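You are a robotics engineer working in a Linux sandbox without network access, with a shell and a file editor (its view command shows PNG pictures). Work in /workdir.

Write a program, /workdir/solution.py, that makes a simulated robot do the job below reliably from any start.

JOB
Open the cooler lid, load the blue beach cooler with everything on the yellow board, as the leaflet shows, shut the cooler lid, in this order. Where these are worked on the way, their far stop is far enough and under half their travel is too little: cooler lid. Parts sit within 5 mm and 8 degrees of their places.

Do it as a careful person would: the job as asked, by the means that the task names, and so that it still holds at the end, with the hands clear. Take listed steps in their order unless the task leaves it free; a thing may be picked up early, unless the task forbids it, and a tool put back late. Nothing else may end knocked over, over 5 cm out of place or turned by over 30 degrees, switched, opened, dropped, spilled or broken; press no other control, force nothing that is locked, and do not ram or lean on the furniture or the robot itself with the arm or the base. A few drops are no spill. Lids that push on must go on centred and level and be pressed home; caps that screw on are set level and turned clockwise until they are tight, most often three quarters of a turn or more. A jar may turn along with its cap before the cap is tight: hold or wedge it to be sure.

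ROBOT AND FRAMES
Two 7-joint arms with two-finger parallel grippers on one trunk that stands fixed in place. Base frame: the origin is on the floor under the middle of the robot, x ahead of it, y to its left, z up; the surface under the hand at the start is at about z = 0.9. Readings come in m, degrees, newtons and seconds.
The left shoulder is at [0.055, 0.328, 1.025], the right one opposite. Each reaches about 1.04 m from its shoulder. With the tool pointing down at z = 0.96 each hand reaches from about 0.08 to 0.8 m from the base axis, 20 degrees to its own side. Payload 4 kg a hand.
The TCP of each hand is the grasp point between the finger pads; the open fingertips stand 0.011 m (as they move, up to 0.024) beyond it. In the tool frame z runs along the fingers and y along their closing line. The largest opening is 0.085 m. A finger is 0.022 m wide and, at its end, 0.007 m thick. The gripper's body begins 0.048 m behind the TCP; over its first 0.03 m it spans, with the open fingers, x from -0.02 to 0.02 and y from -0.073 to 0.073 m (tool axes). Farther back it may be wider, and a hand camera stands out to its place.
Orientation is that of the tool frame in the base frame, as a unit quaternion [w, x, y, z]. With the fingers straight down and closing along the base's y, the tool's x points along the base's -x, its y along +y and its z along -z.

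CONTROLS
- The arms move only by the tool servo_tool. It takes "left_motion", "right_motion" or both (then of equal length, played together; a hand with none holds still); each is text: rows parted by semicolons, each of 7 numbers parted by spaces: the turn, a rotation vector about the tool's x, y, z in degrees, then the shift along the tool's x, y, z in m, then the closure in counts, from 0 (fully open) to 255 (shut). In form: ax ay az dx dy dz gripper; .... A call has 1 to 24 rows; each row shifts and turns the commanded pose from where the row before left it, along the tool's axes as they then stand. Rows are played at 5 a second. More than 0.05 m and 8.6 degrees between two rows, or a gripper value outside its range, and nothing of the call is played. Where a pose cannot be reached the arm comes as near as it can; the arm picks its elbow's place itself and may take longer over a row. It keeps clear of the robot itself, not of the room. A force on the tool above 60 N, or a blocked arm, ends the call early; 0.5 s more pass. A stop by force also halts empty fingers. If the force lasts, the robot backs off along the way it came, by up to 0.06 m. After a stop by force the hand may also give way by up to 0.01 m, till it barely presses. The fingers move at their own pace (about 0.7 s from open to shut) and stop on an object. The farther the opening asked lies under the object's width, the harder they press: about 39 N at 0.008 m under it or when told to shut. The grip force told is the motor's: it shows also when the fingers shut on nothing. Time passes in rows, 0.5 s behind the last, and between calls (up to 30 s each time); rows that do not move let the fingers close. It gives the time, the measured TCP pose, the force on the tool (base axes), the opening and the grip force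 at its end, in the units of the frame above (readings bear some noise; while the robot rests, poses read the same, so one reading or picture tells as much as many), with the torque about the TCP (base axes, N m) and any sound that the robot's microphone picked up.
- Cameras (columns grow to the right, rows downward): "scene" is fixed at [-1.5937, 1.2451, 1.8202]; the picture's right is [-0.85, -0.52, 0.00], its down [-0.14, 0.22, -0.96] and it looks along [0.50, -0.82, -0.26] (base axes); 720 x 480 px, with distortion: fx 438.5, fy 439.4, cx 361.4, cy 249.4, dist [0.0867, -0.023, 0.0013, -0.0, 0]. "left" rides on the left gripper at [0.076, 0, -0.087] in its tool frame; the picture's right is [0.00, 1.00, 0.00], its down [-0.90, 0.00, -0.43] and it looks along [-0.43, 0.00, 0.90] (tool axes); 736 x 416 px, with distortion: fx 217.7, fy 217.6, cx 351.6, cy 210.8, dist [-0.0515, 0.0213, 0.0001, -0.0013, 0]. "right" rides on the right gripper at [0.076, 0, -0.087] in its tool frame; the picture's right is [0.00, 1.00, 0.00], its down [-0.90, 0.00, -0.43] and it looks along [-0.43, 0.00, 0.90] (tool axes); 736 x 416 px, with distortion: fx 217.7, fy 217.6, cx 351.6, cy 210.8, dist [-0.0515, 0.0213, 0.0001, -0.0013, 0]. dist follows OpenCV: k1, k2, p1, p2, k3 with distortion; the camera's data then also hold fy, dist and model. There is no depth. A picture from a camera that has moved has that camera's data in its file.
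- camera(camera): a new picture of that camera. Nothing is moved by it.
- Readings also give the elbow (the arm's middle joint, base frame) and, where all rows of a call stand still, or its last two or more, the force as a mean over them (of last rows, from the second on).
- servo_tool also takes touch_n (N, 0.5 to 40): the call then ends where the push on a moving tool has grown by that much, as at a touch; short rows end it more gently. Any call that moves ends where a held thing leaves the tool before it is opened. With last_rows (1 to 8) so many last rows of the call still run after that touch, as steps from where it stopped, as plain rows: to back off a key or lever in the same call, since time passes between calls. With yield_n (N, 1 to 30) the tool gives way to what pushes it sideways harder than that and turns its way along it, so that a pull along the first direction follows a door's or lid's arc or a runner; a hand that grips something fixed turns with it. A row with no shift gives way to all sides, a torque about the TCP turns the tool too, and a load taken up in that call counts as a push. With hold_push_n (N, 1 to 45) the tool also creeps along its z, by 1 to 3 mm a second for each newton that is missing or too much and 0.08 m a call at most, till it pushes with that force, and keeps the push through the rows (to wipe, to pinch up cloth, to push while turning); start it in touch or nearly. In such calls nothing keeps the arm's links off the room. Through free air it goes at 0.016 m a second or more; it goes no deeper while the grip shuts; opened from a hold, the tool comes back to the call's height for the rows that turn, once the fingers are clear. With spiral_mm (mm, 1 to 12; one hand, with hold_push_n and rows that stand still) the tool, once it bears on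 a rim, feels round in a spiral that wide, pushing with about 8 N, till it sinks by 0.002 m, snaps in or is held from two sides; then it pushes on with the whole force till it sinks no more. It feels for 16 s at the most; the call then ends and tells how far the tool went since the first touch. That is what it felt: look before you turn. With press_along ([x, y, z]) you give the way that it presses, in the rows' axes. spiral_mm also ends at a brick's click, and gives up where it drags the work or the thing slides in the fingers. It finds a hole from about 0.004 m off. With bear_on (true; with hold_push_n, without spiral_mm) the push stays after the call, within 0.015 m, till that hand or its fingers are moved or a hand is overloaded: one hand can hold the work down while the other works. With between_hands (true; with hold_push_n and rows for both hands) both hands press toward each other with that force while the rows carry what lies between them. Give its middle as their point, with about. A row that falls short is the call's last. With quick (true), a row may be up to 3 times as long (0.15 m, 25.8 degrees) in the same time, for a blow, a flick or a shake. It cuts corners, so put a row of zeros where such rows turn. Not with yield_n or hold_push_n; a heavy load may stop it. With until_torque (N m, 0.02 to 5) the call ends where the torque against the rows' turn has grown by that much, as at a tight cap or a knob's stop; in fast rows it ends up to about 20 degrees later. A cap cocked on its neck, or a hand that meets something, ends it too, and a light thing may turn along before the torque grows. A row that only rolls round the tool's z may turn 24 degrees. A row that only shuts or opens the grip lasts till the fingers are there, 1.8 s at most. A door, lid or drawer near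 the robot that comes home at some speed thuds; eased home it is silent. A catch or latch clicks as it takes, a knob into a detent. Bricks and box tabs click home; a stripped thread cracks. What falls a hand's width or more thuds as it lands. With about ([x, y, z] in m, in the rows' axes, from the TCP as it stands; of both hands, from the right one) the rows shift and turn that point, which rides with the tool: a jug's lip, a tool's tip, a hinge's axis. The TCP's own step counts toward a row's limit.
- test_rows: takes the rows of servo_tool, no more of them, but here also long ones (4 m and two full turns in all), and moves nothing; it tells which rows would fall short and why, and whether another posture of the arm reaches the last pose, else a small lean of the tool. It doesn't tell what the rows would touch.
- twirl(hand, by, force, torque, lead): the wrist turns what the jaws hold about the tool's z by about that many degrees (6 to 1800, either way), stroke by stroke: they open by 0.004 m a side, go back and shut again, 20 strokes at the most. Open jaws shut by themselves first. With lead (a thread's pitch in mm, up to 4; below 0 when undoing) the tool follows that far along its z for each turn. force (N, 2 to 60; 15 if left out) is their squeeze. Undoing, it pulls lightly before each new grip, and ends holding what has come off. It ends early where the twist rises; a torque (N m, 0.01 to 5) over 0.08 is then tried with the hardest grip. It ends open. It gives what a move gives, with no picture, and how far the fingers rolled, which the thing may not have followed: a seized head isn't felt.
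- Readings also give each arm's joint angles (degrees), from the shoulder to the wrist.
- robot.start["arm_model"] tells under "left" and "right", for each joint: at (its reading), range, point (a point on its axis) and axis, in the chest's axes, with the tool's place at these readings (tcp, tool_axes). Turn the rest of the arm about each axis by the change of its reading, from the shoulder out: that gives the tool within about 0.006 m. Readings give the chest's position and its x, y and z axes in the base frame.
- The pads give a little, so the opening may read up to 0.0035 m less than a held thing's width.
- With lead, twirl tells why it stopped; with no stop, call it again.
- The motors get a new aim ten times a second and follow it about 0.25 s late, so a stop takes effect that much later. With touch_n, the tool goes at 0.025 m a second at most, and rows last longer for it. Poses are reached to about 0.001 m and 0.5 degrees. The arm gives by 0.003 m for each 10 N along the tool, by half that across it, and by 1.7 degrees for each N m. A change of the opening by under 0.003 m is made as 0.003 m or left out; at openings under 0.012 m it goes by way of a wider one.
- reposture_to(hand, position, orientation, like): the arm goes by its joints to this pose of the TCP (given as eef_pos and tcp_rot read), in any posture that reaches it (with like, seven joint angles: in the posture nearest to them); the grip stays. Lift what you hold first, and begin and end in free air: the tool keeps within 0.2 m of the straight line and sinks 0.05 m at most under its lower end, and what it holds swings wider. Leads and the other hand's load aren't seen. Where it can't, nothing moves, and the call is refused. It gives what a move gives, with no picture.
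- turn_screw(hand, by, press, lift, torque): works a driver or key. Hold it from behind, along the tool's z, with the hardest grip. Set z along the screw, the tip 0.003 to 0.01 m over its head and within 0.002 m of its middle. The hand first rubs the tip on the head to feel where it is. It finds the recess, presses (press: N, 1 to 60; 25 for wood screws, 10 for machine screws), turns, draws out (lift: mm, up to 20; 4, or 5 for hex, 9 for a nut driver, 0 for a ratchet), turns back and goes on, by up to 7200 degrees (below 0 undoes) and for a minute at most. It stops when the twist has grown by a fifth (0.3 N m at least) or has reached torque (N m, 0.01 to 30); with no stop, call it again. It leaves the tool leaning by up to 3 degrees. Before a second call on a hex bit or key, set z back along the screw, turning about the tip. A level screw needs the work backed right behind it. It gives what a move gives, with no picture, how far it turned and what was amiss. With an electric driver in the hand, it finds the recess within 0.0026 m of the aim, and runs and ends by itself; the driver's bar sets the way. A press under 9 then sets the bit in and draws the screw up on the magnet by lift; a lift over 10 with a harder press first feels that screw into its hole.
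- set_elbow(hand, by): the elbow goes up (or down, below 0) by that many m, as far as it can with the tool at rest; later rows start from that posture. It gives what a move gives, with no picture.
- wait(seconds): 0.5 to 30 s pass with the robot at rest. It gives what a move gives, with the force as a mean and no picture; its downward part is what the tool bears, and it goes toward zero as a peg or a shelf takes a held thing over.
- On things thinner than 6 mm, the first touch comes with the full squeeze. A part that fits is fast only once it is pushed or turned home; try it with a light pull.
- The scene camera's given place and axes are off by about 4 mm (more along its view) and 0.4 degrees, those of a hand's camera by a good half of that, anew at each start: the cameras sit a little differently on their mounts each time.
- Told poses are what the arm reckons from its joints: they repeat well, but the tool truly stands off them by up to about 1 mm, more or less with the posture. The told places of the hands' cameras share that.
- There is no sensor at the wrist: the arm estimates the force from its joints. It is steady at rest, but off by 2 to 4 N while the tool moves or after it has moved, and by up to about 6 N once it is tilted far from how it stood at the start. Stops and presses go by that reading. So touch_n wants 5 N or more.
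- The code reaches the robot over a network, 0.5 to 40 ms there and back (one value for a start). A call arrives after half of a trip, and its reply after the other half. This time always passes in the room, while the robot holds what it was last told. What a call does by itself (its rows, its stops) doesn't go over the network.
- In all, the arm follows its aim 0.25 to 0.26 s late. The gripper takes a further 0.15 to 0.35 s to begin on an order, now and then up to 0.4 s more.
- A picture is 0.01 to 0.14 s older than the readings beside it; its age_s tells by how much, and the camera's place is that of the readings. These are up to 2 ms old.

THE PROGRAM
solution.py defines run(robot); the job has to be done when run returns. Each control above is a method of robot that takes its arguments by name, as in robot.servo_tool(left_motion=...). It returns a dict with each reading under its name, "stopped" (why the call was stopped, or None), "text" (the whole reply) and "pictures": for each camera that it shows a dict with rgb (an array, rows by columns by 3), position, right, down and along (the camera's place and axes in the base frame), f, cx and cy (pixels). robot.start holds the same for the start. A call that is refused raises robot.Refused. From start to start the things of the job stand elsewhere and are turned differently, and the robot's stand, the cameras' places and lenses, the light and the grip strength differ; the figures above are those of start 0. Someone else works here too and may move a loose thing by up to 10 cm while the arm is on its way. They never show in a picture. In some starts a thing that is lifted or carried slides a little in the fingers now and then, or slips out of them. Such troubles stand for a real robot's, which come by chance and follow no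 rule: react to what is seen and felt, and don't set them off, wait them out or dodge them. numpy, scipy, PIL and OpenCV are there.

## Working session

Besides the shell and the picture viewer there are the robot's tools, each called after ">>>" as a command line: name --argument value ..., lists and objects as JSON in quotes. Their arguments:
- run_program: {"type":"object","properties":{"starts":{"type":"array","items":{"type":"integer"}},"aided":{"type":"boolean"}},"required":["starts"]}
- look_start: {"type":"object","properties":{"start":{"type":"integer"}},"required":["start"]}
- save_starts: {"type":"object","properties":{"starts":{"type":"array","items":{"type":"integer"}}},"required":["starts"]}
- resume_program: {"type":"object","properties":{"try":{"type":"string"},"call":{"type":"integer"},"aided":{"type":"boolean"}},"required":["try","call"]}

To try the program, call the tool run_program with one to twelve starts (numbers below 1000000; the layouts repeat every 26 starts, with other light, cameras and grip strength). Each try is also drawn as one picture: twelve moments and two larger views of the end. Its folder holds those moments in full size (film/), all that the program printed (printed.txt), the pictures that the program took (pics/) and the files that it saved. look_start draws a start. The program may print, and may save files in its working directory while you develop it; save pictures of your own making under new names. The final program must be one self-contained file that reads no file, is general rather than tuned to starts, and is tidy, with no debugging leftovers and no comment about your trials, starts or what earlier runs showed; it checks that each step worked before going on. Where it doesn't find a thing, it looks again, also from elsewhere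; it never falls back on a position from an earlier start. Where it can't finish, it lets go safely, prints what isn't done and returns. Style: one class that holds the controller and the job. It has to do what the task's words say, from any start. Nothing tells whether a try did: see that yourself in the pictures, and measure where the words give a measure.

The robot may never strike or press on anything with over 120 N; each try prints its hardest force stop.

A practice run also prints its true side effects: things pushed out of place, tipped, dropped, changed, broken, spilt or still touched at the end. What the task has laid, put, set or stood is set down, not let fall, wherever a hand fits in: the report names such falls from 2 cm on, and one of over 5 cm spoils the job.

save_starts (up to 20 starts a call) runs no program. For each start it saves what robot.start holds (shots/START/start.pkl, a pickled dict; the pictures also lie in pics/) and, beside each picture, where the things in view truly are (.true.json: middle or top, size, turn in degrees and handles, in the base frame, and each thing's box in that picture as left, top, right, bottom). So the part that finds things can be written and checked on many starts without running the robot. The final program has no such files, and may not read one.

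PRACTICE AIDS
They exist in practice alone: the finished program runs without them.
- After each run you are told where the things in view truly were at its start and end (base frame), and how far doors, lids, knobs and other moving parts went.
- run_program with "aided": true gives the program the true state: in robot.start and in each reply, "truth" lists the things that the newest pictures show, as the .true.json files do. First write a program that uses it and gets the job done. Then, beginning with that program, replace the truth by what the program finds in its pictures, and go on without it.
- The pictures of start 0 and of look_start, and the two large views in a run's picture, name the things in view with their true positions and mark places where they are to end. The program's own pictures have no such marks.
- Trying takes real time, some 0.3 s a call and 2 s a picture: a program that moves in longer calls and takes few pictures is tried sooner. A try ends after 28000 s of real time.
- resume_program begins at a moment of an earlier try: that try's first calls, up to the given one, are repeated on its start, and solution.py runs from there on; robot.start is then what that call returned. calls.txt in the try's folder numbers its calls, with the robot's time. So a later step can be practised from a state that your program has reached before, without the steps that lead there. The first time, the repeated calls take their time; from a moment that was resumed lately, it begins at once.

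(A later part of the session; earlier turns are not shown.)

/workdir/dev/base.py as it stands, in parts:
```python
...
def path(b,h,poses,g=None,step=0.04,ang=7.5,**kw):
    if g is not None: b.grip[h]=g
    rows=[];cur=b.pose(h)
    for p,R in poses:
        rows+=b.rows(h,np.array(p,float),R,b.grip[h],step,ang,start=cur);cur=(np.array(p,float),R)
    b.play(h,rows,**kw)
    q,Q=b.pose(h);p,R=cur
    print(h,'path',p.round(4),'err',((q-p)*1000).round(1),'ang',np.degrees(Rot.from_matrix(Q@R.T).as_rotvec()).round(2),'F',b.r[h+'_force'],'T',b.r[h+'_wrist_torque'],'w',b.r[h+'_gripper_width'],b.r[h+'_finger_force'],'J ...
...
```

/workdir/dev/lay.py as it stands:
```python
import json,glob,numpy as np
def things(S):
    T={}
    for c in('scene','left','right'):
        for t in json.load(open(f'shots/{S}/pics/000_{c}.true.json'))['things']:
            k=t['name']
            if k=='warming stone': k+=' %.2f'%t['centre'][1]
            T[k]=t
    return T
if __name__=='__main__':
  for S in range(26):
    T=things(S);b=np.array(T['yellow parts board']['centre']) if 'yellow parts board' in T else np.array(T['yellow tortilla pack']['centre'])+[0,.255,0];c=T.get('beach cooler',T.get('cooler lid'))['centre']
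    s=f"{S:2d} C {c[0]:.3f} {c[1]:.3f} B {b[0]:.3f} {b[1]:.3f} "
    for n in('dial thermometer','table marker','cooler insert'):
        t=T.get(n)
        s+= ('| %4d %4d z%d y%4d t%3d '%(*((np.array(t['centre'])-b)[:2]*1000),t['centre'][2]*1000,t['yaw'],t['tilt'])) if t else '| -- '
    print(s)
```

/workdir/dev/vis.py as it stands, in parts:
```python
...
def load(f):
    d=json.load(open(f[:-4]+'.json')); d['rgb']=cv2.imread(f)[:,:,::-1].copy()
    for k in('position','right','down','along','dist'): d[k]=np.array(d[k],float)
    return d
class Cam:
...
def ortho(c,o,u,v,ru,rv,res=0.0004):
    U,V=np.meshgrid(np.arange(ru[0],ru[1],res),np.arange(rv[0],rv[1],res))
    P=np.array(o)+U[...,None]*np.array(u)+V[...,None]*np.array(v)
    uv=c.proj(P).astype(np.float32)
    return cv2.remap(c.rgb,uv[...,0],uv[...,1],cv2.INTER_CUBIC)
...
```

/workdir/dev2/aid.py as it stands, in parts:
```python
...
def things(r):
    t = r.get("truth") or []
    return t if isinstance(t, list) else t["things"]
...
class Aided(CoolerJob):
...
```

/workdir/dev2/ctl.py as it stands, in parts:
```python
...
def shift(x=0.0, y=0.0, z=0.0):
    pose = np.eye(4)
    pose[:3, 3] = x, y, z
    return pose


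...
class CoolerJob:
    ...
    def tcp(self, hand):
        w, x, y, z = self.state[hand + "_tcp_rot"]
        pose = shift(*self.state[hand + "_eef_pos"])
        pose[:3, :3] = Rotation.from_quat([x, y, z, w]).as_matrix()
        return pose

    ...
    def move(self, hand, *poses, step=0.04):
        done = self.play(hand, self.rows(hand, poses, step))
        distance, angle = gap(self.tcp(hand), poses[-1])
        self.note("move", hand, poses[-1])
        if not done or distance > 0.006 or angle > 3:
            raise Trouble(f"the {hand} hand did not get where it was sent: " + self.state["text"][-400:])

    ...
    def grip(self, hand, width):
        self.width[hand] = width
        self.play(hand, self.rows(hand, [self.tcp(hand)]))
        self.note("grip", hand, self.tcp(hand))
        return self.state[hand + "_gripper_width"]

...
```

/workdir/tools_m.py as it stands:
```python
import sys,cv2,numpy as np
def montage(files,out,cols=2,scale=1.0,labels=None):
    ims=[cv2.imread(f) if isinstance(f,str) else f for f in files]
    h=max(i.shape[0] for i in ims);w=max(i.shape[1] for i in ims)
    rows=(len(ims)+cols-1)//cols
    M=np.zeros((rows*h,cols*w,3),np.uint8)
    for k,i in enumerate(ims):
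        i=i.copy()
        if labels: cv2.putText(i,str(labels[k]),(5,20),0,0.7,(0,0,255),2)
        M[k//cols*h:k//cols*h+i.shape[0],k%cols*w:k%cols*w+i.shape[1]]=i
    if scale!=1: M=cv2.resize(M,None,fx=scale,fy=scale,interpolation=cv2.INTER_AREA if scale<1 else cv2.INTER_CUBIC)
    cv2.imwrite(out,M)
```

```bash
cd /workdir; sed -n '24,34p' runs/013_start3/log.txt | cut -c1-170; grep -E "see (thermo|marker)|##|feel|grip" runs/013_start14/log.txt | sed -n '/thermometer far/,$p' | sed -E 's/ J \[.*\]//' | cut -c1-150
```

```text
       see insert near [([0.437, -0.173, 0.973], -90.0, 0)]
  48.4 move r [ 0.429 -0.173  1.071] e [ 0.1  0.2 -0.6] F [0.7, -1.0, 0.2] w 0.0396 0.0 J [-69 -10 -87 106  -3  54 -18] 
  50.5 feel r [ 0.429 -0.173  1.031] e [-0.1  0.1 -0.1] F [0.4, -0.7, -0.7] w 0.0396 0.0 J [-79 -12 -95 111  -8  47 -14] 
  51.8 grip r [ 0.429 -0.173  1.031] e [0. 0. 0.] F [0.9, -2.4, -0.6] w 0.01 41.0 J [-79 -12 -95 111  -8  47 -14] 
  53.3 move r [ 0.429 -0.173  1.076] e [-0.5 -0.2  0.4] F [0.2, -1.0, -7.0] w 0.01 41.2 J [-69  -9 -87 104  -3  56 -19]  heard: thud
  55.0 move r [ 0.429 -0.173  1.206] e [-0.3 -0.5 -0.7] F [-0.7, -1.1, -6.1] w 0.01 40.9 J [-62  -7 -81  82   0  79 -20] 
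       see insert held [([0.436, -0.173, 1.148], -90.0, 0)]
  58.1 move r [ 0.696 -0.257  1.204] e [1.  0.2 1.5] F [-1.3, -0.4, -5.9] w 0.01 40.6 J [-157  -40 -119   34  -44   96   10] 
       see open cooler hover insert [([0.704, -0.257, 0.982], -90.0, 0)]
  59.0 move r [ 0.696 -0.257  1.192] e [-0.9 -0.3 -0.2] F [0.2, -1.1, -5.2] w 0.01 40.6 J [-156  -40 -118   37  -43   95   11] 
  62.5 feel r [ 0.696 -0.257  1.164] e [ 0.4 -0.1 -0.8] F [0.0, -2.0, -4.8] w 0.01 40.7 J [-152  -39 -117   45  -42   89   14] 
       see thermometer far [([0.243, -0.59, 0.916], -101.0, 90)]
       see thermometer mid [([0.243, -0.59, 0.916], -101.0, 90)]
   ## pin grasp 1.44 (np.float64(0.0015407229598103367), np.float64(-0.00714624554221871)) [ 0.  0. -1.] -137
   ## pin grasp 1.44 (np.float64(0.0015407229598103367), np.float64(-0.00714624554221871)) [ 0.  0. -1.] -137
       see thermometer near [([0.243, -0.59, 0.916], -101.0, 90)]
   ## pin grasp 1.44 (np.float64(0.0015407229598103367), np.float64(-0.00714624554221871)) [ 0.  0. -1.] -137
 279.3 feel r [ 0.248 -0.591  0.938] e [ 0.3  0.2 -0.2] F [-0.5, 0.1, -0.4] w 0.0165 0.0 
 280.4 grip r [ 0.248 -0.591  0.938] e [0. 0. 0.] F [-0.4, 0.1, -0.4] w 0.0059 34.2 
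       see thermometer held [([0.242, -0.59, 1.066], -101.0, 90)]
 291.4 feel r [ 0.328 -0.046  0.95 ] e [1.  0.6 0. ] F [-0.6, 1.2, -1.8] w 0.0059 34.8 
 292.7 grip r [ 0.329 -0.045  0.95 ] e [0. 0. 0.] F [-0.8, 1.1, -1.6] w 0.03 0.1 
       see thermometer laid mid [([0.332, -0.05, 0.928], 9.0, 90)]
       see thermometer laid near [([0.279, -0.066, 0.928], -55.0, 90)]
       see thermometer laid near [([0.259, -0.06, 0.928], -70.0, 90)]
   ## MOVED laid thermometer
       see thermometer again [([0.259, -0.06, 0.928], -70.0, 90)]
       see thermometer mid [([0.259, -0.06, 0.928], -70.0, 90)]
   ## pin grasp -0.24 (np.float64(0.008040722959810287), np.float64(0.030661362281350107)) [-0.  0. -1.] -33
   ## pin grasp -0.24 (np.float64(0.008040722959810287), np.float64(0.030661362281350107)) [-0.  0. -1.] -33
       see thermometer near [([0.259, -0.06, 0.928], -70.0, 90)]
   ## pin grasp -0.24 (np.float64(0.008040722959810287), np.float64(0.030661362281350107)) [-0.  0. -1.] -33
 332.3 feel r [ 0.264 -0.058  0.944] e [ 0.5  0.4 -0.5] F [-1.3, 0.9, -1.0] w 0.016 0.2 
 333.4 grip r [ 0.264 -0.058  0.944] e [0. 0. 0.] F [-1.4, 1.0, -0.9] w 0.0056 34.1 
       see thermometer held [([0.261, -0.059, 1.079], -70.0, 90)]
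 342.2 feel r [ 0.328 -0.046  0.944] e [-0.3 -0.3 -0.1] F [0.0, 1.1, -1.3] w 0.0056 33.8 
 343.3 grip r [ 0.328 -0.046  0.944] e [0. 0. 0.] F [-0.2, 1.3, -0.8] w 0.03 0.0 
       see thermometer laid mid [([0.329, -0.049, 0.928], 9.0, 90)]
       see thermometer laid near [([0.329, -0.049, 0.928], 9.0, 90)]
       see thermometer laid near [([0.329, -0.049, 0.928], 9.0, 90)]
 362.6 feel r [ 0.335 -0.089  0.935] e [0.6 0.5 0.3] F [-2.0, -0.3, -2.0] w 0.0484 0.0 
       see thermometer laid grasp [([0.329, -0.049, 0.928], 9.0, 90)]
 364.3 grip r [ 0.336 -0.088  0.936] e [0. 0. 0.] F [-2.1, -0.4, -1.9] w 0.0059 34.3 
       see thermometer laid gripped [([0.329, -0.049, 0.928], 9.0, 90)]
       see thermometer held2 [([0.329, -0.048, 1.148], 9.0, 90)]
       see thermometer high [([0.655, -0.209, 1.125], 11.0, 180)]
       see thermometer hover [([0.656, -0.207, 1.05], 11.0, 180)]
 378.5 feel r [ 0.648 -0.207  1.052] e [-0.1  0.  30.4] F [-0.6, -0.2, 0.9] w 0.0059 34.3 stopped in row 4 (right hand): the force on the tool changed
       see thermometer in [([0.656, -0.207, 1.042], 11.0, 180)]
 379.8 grip r [ 0.648 -0.207  1.082] e [0. 0. 0.] F [-0.8, -0.2, 0.7] w 0.0367 0.0 
       see thermometer left in [([0.656, -0.208, 1.042], 11.0, 180)]
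 390.1 grip r [ 0.542 -0.206  1.175] e [0. 0. 0.] F [-1.4, 0.2, 0.2] w 0.0848 0.0 
       see marker far [([0.417, 0.161, 0.918], 7.0, 90)]
       see marker mid [([0.417, 0.161, 0.918], 7.0, 90)]
   ## pin grasp -0.12 (np.float64(0.0020407229598102816), np.float64(0.011790722959810346)) [-0. -0. -1.] -59
   ## pin grasp -0.12 (np.float64(0.0020407229598102816), np.float64(0.011790722959810346)) [-0. -0. -1.] -59
       see marker near [([0.417, 0.161, 0.918], 7.0, 90)]
   ## pin grasp -0.12 (np.float64(0.0020407229598102816), np.float64(0.011790722959810346)) [-0. -0. -1.] -59
 406.8 feel l [0.416 0.171 0.938] e [ 0.1 -0.3 -0. ] F [-1.8, 1.6, 0.7] w 0.0165 0.1 
 407.9 grip l [0.416 0.171 0.938] e [0. 0. 0.] F [-2.0, 1.8, 0.8] w 0.0059 33.7 
       see marker held [([0.416, 0.161, 1.068], 7.0, 89)]
 415.6 feel l [ 0.328 -0.047  0.939] e [ 0.6 -0.2 -0.2] F [-1.6, 0.5, 0.0] w 0.0059 33.8 
 416.9 grip l [ 0.329 -0.047  0.938] e [0. 0. 0.] F [-1.6, 0.6, 0.0] w 0.03 0.0 
       see marker laid mid [([0.33, -0.057, 0.918], 9.0, 90)]
       see marker laid near [([0.33, -0.057, 0.918], 9.0, 90)]
       see marker laid near [([0.33, -0.057, 0.918], 9.0, 90)]
 438.6 feel r [ 0.336 -0.096  0.933] e [0.  0.  0.9] F [0.0, 0.0, -1.8] w 0.0456 0.0 
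       see marker laid grasp [([0.33, -0.057, 0.918], 9.0, 90)]
 440.3 grip r [ 0.336 -0.096  0.934] e [0. 0. 0.] F [-0.3, 0.0, -1.6] w 0.03 36.3 
       see marker laid gripped [([0.33, -0.057, 0.918], 9.0, 90)]
       see marker held2 [([0.331, -0.057, 1.138], 9.0, 90)]
       see marker high [([0.56, -0.207, 1.127], 90.0, 0)]
       see marker hover [([0.56, -0.207, 1.058], 90.0, 0)]
 453.5 feel r [ 0.544 -0.207  1.056] e [-0.3  0.1 -0.4] F [0.1, 0.8, 0.4] w 0.03 36.0 
       see marker in [([0.559, -0.207, 1.016], 90.0, 0)]
 454.4 grip r [ 0.544 -0.207  1.056] e [0. 0. 0.] F [-0.5, -0.4, 0.5] w 0.0347 0.1 
       see marker left in [([0.56, -0.207, 1.009], 90.0, 0)]
 464.6 grip r [ 0.542 -0.207  1.175] e [0. 0. 0.] F [-1.3, 0.1, -0.2] w 0.0851 0.1 
 482.3 grip r [ 0.787 -0.208  1.279] e [0. 0. 0.] F [-1.6, -1.0, 1.6] w 0.0801 17.7 
```

View /workdir/runs/013_start14/film.png

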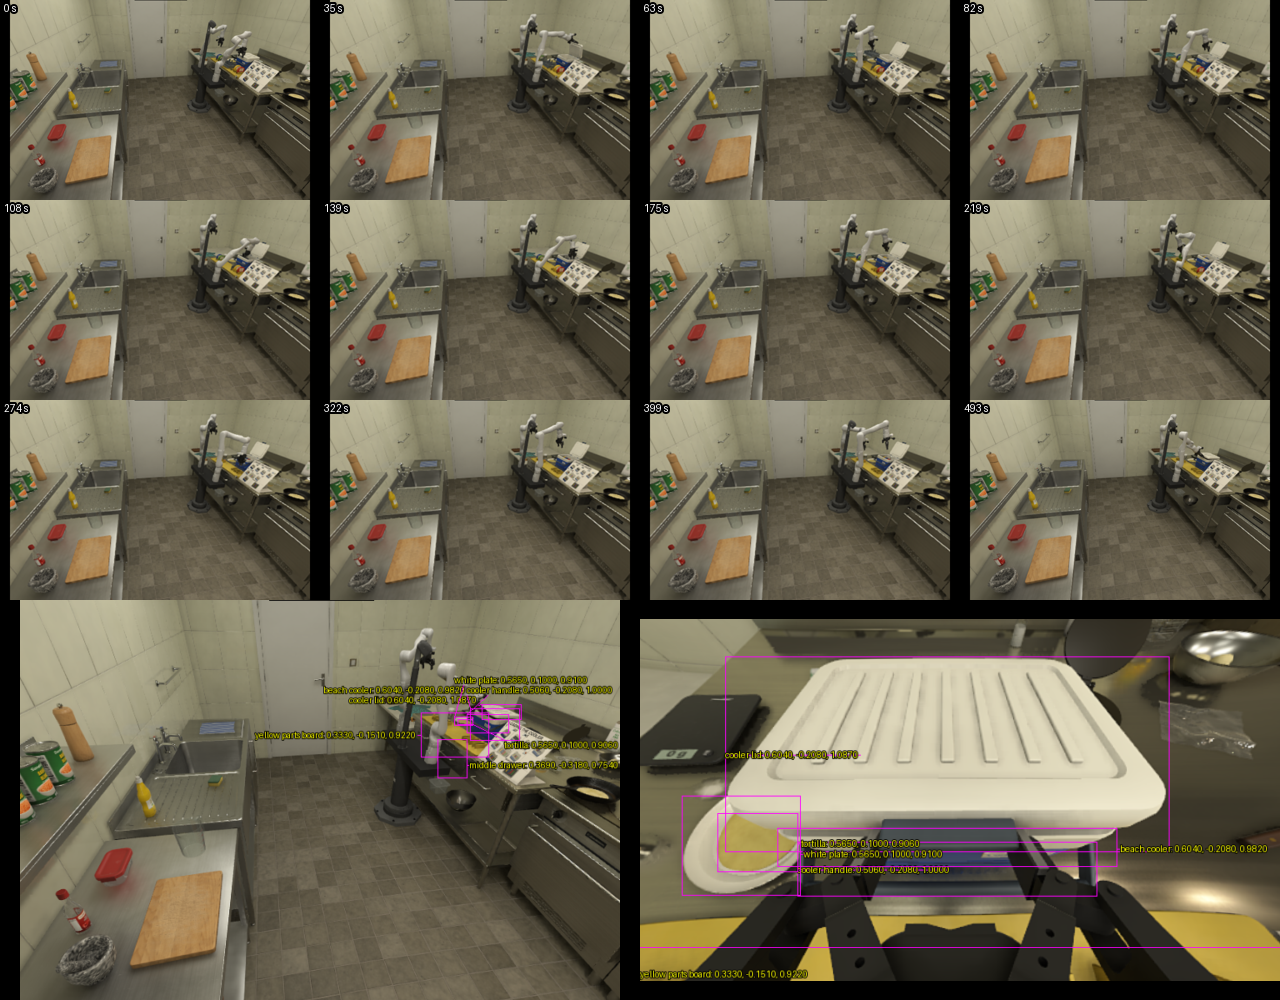

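```bash
cd /workdir; sed -n '20,30p' runs/013_start3/calls.txt | cut -c1-120; cat dev2/ctl.py dev2/aid.py > solution.py; cat >> solution.py <<'E'
def run(robot):
    j=Aided(robot)
    def T(tag):
        r=robot.camera(camera="right")
        print(tag,round(j.state["time_s"],1),j.tcp("right")[:3,3].round(3),[(t["name"][:5],t["centre"],t["yaw"],t["tilt"]) for t in things(r) if "thermo" in t["name"]])
    for k in range(3):
        j.state=robot.wait(seconds=1.0);T("wait")
    j.width["right"]=0.04
    for k in range(6):
        j.move("right",shift(z=-0.01)@j.tcp("right"));T("down")
    j.grip("right",0);T("grip")
    for k in range(4):
        j.move("right",shift(z=0.01)@j.tcp("right"));T("up")
E
```

```text
20 43.9 s camera
21 45.5 s servo_tool
22 45.5 s camera
23 46.8 s servo_tool
24 46.8 s camera
25 48.4 s servo_tool
26 50.5 s servo_tool
27 51.8 s servo_tool
28 53.3 s servo_tool
29 55.0 s servo_tool
30 55.0 s camera
```

>>> resume_program --try "013_start3" --call 24 --aided true

```text
start 3: the program ran to its end; ended at 61 s after 28 calls; force stops 0; side effects: cl rack is still touched; picture: runs/014_start3/film.png
truly, at the start (base frame, m): cooler lid middle [0.703, -0.255, 1.078], turned to -0.0 degrees (shut 0.0, open 108.0); cooler insert middle [0.437, -0.173, 0.973], turned -90.0 degrees; warming stone middle [0.436, 0.007, 0.965], turned -90.0 degrees; warming stone middle [0.439, -0.353, 0.965], turned -90.0 degrees; yellow tortilla pack middle [0.439, -0.428, 0.965], turned -90.0 degrees; blue tortilla pack middle [0.435, 0.162, 0.965], turned -90.0 degrees; red tortilla pack middle [0.44, -0.508, 0.965], turned -90.0 degrees; green tortilla pack middle [0.436, 0.082, 0.965], turned -90.0 degrees; dial thermometer middle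 [0.345, -0.439, 0.928], turned -152.0 degrees; table marker middle [0.371, 0.205, 0.918], turned -46.0 degrees; cooler handle middle [0.607, -0.255, 1.0], turned to 112.0 degrees (shut 112.0, open 0.0); yellow parts board middle [0.437, -0.173, 0.922], turned -90.0 degrees; dial middle [0.64, 0.29, 0.948], turned to 0.0 degrees (shut 0.0, open 355.0); kitchen timer middle [0.64, 0.29, 0.917], turned -100.0 degrees; beach cooler middle [0.705, -0.255, 0.982], turned -90.0 degrees; middle drawer middle [0.469, -0.368, 0.754], slid to 0.0 (shut 0.0, open 0.38)
truly, at the end (base frame, m): cooler lid middle [0.856, -0.256, 1.166], turned to 108.0 degrees (shut 0.0, open 108.0); cooler insert middle [0.436, -0.172, 1.013], turned -90.0 degrees; warming stone middle [0.436, 0.007, 0.965], turned -90.0 degrees; warming stone middle [0.439, -0.353, 0.965], turned -90.0 degrees; yellow tortilla pack middle [0.439, -0.428, 0.965], turned -90.0 degrees; blue tortilla pack middle [0.435, 0.162, 0.965], turned -90.0 degrees; red tortilla pack middle [0.44, -0.508, 0.965], turned -90.0 degrees; green tortilla pack middle [0.436, 0.082, 0.965], turned -90.0 degrees; dial thermometer middle [0.35, -0.436, 0.928], turned -152.0 degrees; table marker middle [0.371, 0.205, 0.918], turned -46.0 degrees; yellow parts board middle [0.437, -0.173, 0.922], turned -90.0 degrees; cooler handle middle [0.607, -0.257, 1.0], turned to 112.0 degrees (shut 112.0, open 0.0); beach cooler middle [0.704, -0.257, 0.982], turned -90.0 degrees; tortilla middle [0.665, 0.05, 0.906], its own corners [[0.718, 0.005, 0.906], [0.71, 0.103, 0.906], [0.611, 0.095, 0.906], [0.62, -0.004, 0.906]], 100% lying open; white plate middle [0.665, 0.05, 0.91], turned -90.0 degrees; middle drawer middle [0.469, -0.368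, 0.754], slid to 0.0 (shut 0.0, open 0.38)
truly, parts that move: cooler lid turns from 0 (shut) to 108 (open) degrees: -0 at the start, -0 to 108 on the way, 108 at the end; cooler handle turns from 112 (shut) to 0 (open) degrees: 112 at the start, 112 to 112 on the way, 112 at the end; dial turns from 0 (shut) to 355 (open) degrees: 0 at the start, 0 to 0 on the way, 0 at the end; middle drawer slides from 0 (shut) to 380 (open) mm: 0 at the start, 0 to 0 on the way, 0 at the end; press lever turns from 0 (shut) to 183 (open) degrees: 183 at the start, 183 to 183 on the way, 183 at the end
wait 48.3 [ 0.43  -0.172  1.091] [('dial ', [0.345, -0.439, 0.928], -152.0, 90)]
wait 49.8 [ 0.43  -0.172  1.091] [('dial ', [0.345, -0.439, 0.928], -152.0, 90)]
wait 51.4 [ 0.43  -0.172  1.091] [('dial ', [0.345, -0.439, 0.928], -152.0, 90)]
down 52.6 [ 0.43  -0.173  1.081] [('dial ', [0.345, -0.439, 0.928], -152.0, 90)]
down 53.4 [ 0.429 -0.174  1.071] [('dial ', [0.345, -0.439, 0.928], -152.0, 90)]
down 54.1 [ 0.429 -0.174  1.061] [('dial ', [0.345, -0.439, 0.928], -152.0, 90)]
down 54.8 [ 0.429 -0.174  1.051] [('dial ', [0.345, -0.439, 0.928], -152.0, 90)]
down 55.5 [ 0.429 -0.173  1.04 ] [('dial ', [0.345, -0.439, 0.928], -152.0, 90)]
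down 56.3 [ 0.43  -0.173  1.03 ] [('dial ', [0.345, -0.439, 0.928], -152.0, 90)]
grip 57.6 [ 0.43  -0.174  1.03 ] [('dial ', [0.345, -0.439, 0.928], -152.0, 90)]
up 58.5 [ 0.429 -0.174  1.04 ] [('dial ', [0.35, -0.436, 0.928], -152.0, 90)]
up 59.2 [ 0.429 -0.173  1.05 ] [('dial ', [0.35, -0.436, 0.928], -152.0, 90)]
up 60.0 [ 0.429 -0.173  1.06 ] [('dial ', [0.35, -0.436, 0.928], -152.0, 90)]
up 60.7 [ 0.429 -0.173  1.07 ] [('dial ', [0.35, -0.436, 0.928], -152.0, 90)]
```

```bash
cd /workdir; cat dev2/ctl.py dev2/aid.py > solution.py; cat >> solution.py <<'E'
def run(robot):
    j=Aided(robot);h="right"
    robot.camera(camera="right")
    last=[None]
    def T(tag):
        t=[(t["centre"][:2],t["yaw"]) for t in things(j.state) if "thermo" in t["name"] or "board" in t["name"]]
        print(tag,j.state["right_force"][2],t if t!=last[0] else "=",end=" | ");last[0]=t
    j.width[h]=0.04
    G=shift(z=-0.06)@j.tcp(h)
    j.move(h,G,step=0.01);T("down")
    for step,slow in((0.001,1),(0.001,1),(0.004,1),(0.004,0),(0.01,0),(0.01,0)):
        print("\n",step,slow,end=" ")
        if slow: j.grip(h,0.014)
        j.grip(h,0);T("grip")
        j.move(h,shift(z=0.006)@G,step=step);T("up")
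        j.move(h,shift(z=0.02)@G,step=0.01);T("up2")
        j.move(h,shift(z=0.003)@G,step=0.01);j.move(h,G,step=0.001);T("dn")
        j.grip(h,0.04);T("open")
E
```

```text
(no output)
```

>>> resume_program --try "013_start3" --call 24 --aided true

```text
start 3: the program ran to its end; ended at 94 s after 41 calls; force stops 0; side effects: cl gauge on the floor; picture: runs/015_start3/film.png
truly, at the start (base frame, m): cooler lid middle [0.703, -0.255, 1.078], turned to -0.0 degrees (shut 0.0, open 108.0); cooler insert middle [0.437, -0.173, 0.973], turned -90.0 degrees; warming stone middle [0.436, 0.007, 0.965], turned -90.0 degrees; warming stone middle [0.439, -0.353, 0.965], turned -90.0 degrees; yellow tortilla pack middle [0.439, -0.428, 0.965], turned -90.0 degrees; blue tortilla pack middle [0.435, 0.162, 0.965], turned -90.0 degrees; red tortilla pack middle [0.44, -0.508, 0.965], turned -90.0 degrees; green tortilla pack middle [0.436, 0.082, 0.965], turned -90.0 degrees; dial thermometer middle [0.345, -0.439, 0.928], turned -152.0 degrees; table marker middle [0.371, 0.205, 0.918], turned -46.0 degrees; cooler handle middle [0.607, -0.255, 1.0], turned to 112.0 degrees (shut 112.0, open 0.0); yellow parts board middle [0.437, -0.173, 0.922], turned -90.0 degrees; dial middle [0.64, 0.29, 0.948], turned to 0.0 degrees (shut 0.0, open 355.0); kitchen timer middle [0.64, 0.29, 0.917], turned -100.0 degrees; beach cooler middle [0.705, -0.255, 0.982], turned -90.0 degrees; middle drawer middle [0.469, -0.368, 0.754], slid to 0.0 (shut 0.0, open 0.38)
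truly, at the end (base frame, m): cooler lid middle [0.856, -0.256, 1.166], turned to 108.0 degrees (shut 0.0, open 108.0); cooler insert middle [0.436, -0.172, 0.973], turned -90.0 degrees; warming stone middle [0.436, 0.007, 0.965], turned -90.0 degrees; warming stone middle [0.439, -0.353, 0.965], turned -90.0 degrees; yellow tortilla pack middle [0.439, -0.428, 0.965], turned -90.0 degrees; blue tortilla pack middle [0.435, 0.162, 0.965], turned -90.0 degrees; red tortilla pack middle [0.44, -0.508, 0.965], turned -90.0 degrees; green tortilla pack middle [0.436, 0.082, 0.965], turned -90.0 degrees; dial thermometer middle [-0.08, -0.835, 0.016], turned 30.0 degrees; table marker middle [0.371, 0.205, 0.918], turned -46.0 degrees; yellow parts board middle [0.437, -0.173, 0.922], turned -90.0 degrees; cooler handle middle [0.607, -0.257, 1.0], turned to 112.0 degrees (shut 112.0, open 0.0); beach cooler middle [0.704, -0.257, 0.982], turned -90.0 degrees; middle drawer middle [0.469, -0.368, 0.754], slid to 0.0 (shut 0.0, open 0.38); tortilla middle [0.665, 0.05, 0.906], its own corners [[0.718, 0.005, 0.906], [0.71, 0.103, 0.906], [0.611, 0.095, 0.906], [0.62, -0.004, 0.906]], 100% lying open; white plate middle [0.665, 0.05, 0.91], turned -90.0 degrees
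truly, parts that move: cooler lid turns from 0 (shut) to 108 (open) degrees: -0 at the start, -0 to 108 on the way, 108 at the end; cooler handle turns from 112 (shut) to 0 (open) degrees: 112 at the start, 112 to 112 on the way, 112 at the end; dial turns from 0 (shut) to 355 (open) degrees: 0 at the start, 0 to 0 on the way, 0 at the end; middle drawer slides from 0 (shut) to 380 (open) mm: 0 at the start, 0 to 0 on the way, 0 at the end
down 1.5 [([0.345, -0.439], -152.0), ([0.437, -0.173], -90.0)] | 
 0.001 1 grip 3.3 = | up -7.0 [([0.046, -0.762], -151.0), ([0.437, -0.173], -90.0)] | up2 -6.5 [([-0.046, -0.815], 30.0), ([0.437, -0.173], -90.0)] | dn -2.6 [([-0.08, -0.835], 30.0), ([0.437, -0.173], -90.0)] | open -0.2 = | 
 0.001 1 grip 0.9 = | up -5.8 = | up2 -7.0 = | dn -2.6 = | open -0.2 = | 
 0.004 1 grip -0.2 = | up -7.0 = | up2 -6.8 = | dn -4.3 = | open -0.1 = | 
 0.004 0 grip -0.1 = | up -6.3 = | up2 -7.3 = | dn -2.3 = | open -0.2 = | 
 0.01 0 grip -0.3 = | up -6.3 = | up2 -5.9 = | dn -4.2 = | open 0.1 = | 
 0.01 0 grip -1.0 = | up -7.3 = | up2 -6.3 = | dn -3.5 = | open 0.0 = |
```

```bash
cd /workdir; cat dev2/ctl.py dev2/aid.py > solution.py; cat >> solution.py <<'E'
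def run(robot):
    j=Aided(robot);h="right"
    robot.camera(camera="right")
    last=[None]
    def T(tag):
        t=[(t["centre"],t["yaw"],t["tilt"]) for t in things(j.state) if "thermo" in t["name"] or "insert" in t["name"]]
        print(tag,round(j.state["time_s"],1),j.state["right_force"][2],t if t!=last[0] else "=",end=" | ");last[0]=t
    j.width[h]=0.04
    G=shift(z=-0.06)@j.tcp(h)
    j.move(h,G,step=0.01);T("down")
    j.grip(h,0.014);j.grip(h,0);T("grip")
    for k in range(3): j.state=robot.wait(seconds=0.7);T("wait")
    for k in range(1,9):
        j.move(h,shift(z=0.0007*k)@G);T("up");robot.camera(camera="right")
E
```

```text
(no output)
```

>>> resume_program --try "013_start3" --call 24 --aided true

```text
start 3: the program ran to its end; ended at 60 s after 23 calls; force stops 0; side effects: cl gauge on the floor; cl rack is still touched; picture: runs/016_start3/film.png
truly, at the start (base frame, m): cooler lid middle [0.703, -0.255, 1.078], turned to -0.0 degrees (shut 0.0, open 108.0); cooler insert middle [0.437, -0.173, 0.973], turned -90.0 degrees; warming stone middle [0.436, 0.007, 0.965], turned -90.0 degrees; warming stone middle [0.439, -0.353, 0.965], turned -90.0 degrees; yellow tortilla pack middle [0.439, -0.428, 0.965], turned -90.0 degrees; blue tortilla pack middle [0.435, 0.162, 0.965], turned -90.0 degrees; red tortilla pack middle [0.44, -0.508, 0.965], turned -90.0 degrees; green tortilla pack middle [0.436, 0.082, 0.965], turned -90.0 degrees; dial thermometer middle [0.345, -0.439, 0.928], turned -152.0 degrees; table marker middle [0.371, 0.205, 0.918], turned -46.0 degrees; cooler handle middle [0.607, -0.255, 1.0], turned to 112.0 degrees (shut 112.0, open 0.0); yellow parts board middle [0.437, -0.173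, 0.922], turned -90.0 degrees; dial middle [0.64, 0.29, 0.948], turned to 0.0 degrees (shut 0.0, open 355.0); kitchen timer middle [0.64, 0.29, 0.917], turned -100.0 degrees; beach cooler middle [0.705, -0.255, 0.982], turned -90.0 degrees; middle drawer middle [0.469, -0.368, 0.754], slid to 0.0 (shut 0.0, open 0.38)
truly, at the end (base frame, m): cooler lid middle [0.856, -0.256, 1.166], turned to 108.0 degrees (shut 0.0, open 108.0); cooler insert middle [0.436, -0.172, 0.978], turned -91.0 degrees; warming stone middle [0.436, 0.007, 0.965], turned -90.0 degrees; warming stone middle [0.439, -0.353, 0.965], turned -90.0 degrees; yellow tortilla pack middle [0.439, -0.428, 0.965], turned -90.0 degrees; blue tortilla pack middle [0.435, 0.162, 0.965], turned -90.0 degrees; red tortilla pack middle [0.44, -0.508, 0.965], turned -90.0 degrees; green tortilla pack middle [0.436, 0.082, 0.965], turned -90.0 degrees; dial thermometer middle [-0.08, -0.835, 0.016], turned 30.0 degrees; table marker middle [0.371, 0.205, 0.918], turned -46.0 degrees; yellow parts board middle [0.437, -0.173, 0.922], turned -90.0 degrees; cooler handle middle [0.607, -0.257, 1.0], turned to 112.0 degrees (shut 112.0, open 0.0); beach cooler middle [0.704, -0.257, 0.982], turned -90.0 degrees; middle drawer middle [0.469, -0.368, 0.754], slid to 0.0 (shut 0.0, open 0.38); tortilla middle [0.665, 0.05, 0.906], its own corners [[0.718, 0.005, 0.906], [0.71, 0.103, 0.906], [0.611, 0.095, 0.906], [0.62, -0.004, 0.906]], 100% lying open; white plate middle [0.665, 0.05, 0.91], turned -90.0 degrees
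truly, parts that move: cooler lid turns from 0 (shut) to 108 (open) degrees: -0 at the start, -0 to 108 on the way, 108 at the end; cooler handle turns from 112 (shut) to 0 (open) degrees: 112 at the start, 112 to 112 on the way, 112 at the end; dial turns from 0 (shut) to 355 (open) degrees: 0 at the start, 0 to 0 on the way, 0 at the end; middle drawer slides from 0 (shut) to 380 (open) mm: 0 at the start, 0 to 0 on the way, 0 at the end
down 48.8 1.5 [([0.437, -0.173, 0.973], -90.0, 0), ([0.345, -0.439, 0.928], -152.0, 90)] | grip 51.0 3.3 = | wait 52.2 -0.1 [([0.437, -0.172, 0.973], -90.0, 0), ([0.155, -0.705, 0.012], -165.0, 75)] | wait 53.4 0.8 [([0.437, -0.172, 0.973], -90.0, 0), ([-0.011, -0.795, 0.016], -150.0, 90)] | wait 54.6 -0.3 [([0.437, -0.172, 0.973], -90.0, 0), ([-0.079, -0.834, 0.016], 30.0, 90)] | up 55.3 0.6 [([0.437, -0.172, 0.973], -90.0, 0), ([-0.08, -0.835, 0.016], 30.0, 90)] | up 56.0 -4.3 [([0.435, -0.172, 0.974], -90.0, 1), ([-0.08, -0.835, 0.016], 30.0, 90)] | up 56.8 -6.1 [([0.436, -0.172, 0.975], -91.0, 1), ([-0.08, -0.835, 0.016], 30.0, 90)] | up 57.5 -6.3 [([0.436, -0.172, 0.976], -91.0, 0), ([-0.08, -0.835, 0.016], 30.0, 90)] | up 58.2 -6.6 [([0.437, -0.172, 0.976], -90.0, 0), ([-0.08, -0.835, 0.016], 30.0, 90)] | up 59.0 -5.7 [([0.437, -0.171, 0.978], -91.0, 0), ([-0.08, -0.835, 0.016], 30.0, 90)] | up 59.7 -6.5 [([0.435, -0.172, 0.978], -90.0, 0), ([-0.08, -0.835, 0.016], 30.0, 90)] | up 60.5 -5.9 [([0.436, -0.172, 0.978], -91.0, 0), ([-0.08, -0.835, 0.016], 30.0, 90)] |
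```

```bash
cd /workdir; cat > dev2/m3.py <<'E'
import sys;sys.path[:0]=['dev','.']
from vis import *
from lay import things
from tools_m import montage
ims=[];lab=[]
for S in range(26):
    T=things(S);t=T.get('dial thermometer')
    if t is None: ims.append(np.zeros((200,200,3),np.uint8));lab.append(S);continue
    c=Cam(load(f'shots/{S}/pics/000_right.png'))
    im=ortho(c,t['centre'],[0,-1,0],[-1,0,0],(-.05,.05),(-.05,.05),0.0005).copy()
    B=T.get('yellow parts board')
    if B:
        a=np.radians(B['yaw']+90);R=np.array([[np.cos(a),-np.sin(a)],[np.sin(a),np.cos(a)]])
        P=np.array([[-.105,-.46],[.105,-.46],[.105,.46],[-.105,.46]])@R.T+B['centre'][:2]-t['centre'][:2]
        cv2.polylines(im,[np.c_[100-P[:,1]*2000,100-P[:,0]*2000].astype(np.int32)],True,(0,0,255),1)
    a=np.radians(t['yaw']+90);cv2.circle(im,(int(100-np.sin(a)*80),int(100-np.cos(a)*80)),4,(0,255,0),-1)
    ims.append(im[:,:,::-1]);lab.append(S)
montage(ims,'v/a.png',7,1,lab)
E
python dev2/m3.py
```

```text
(no output)
```

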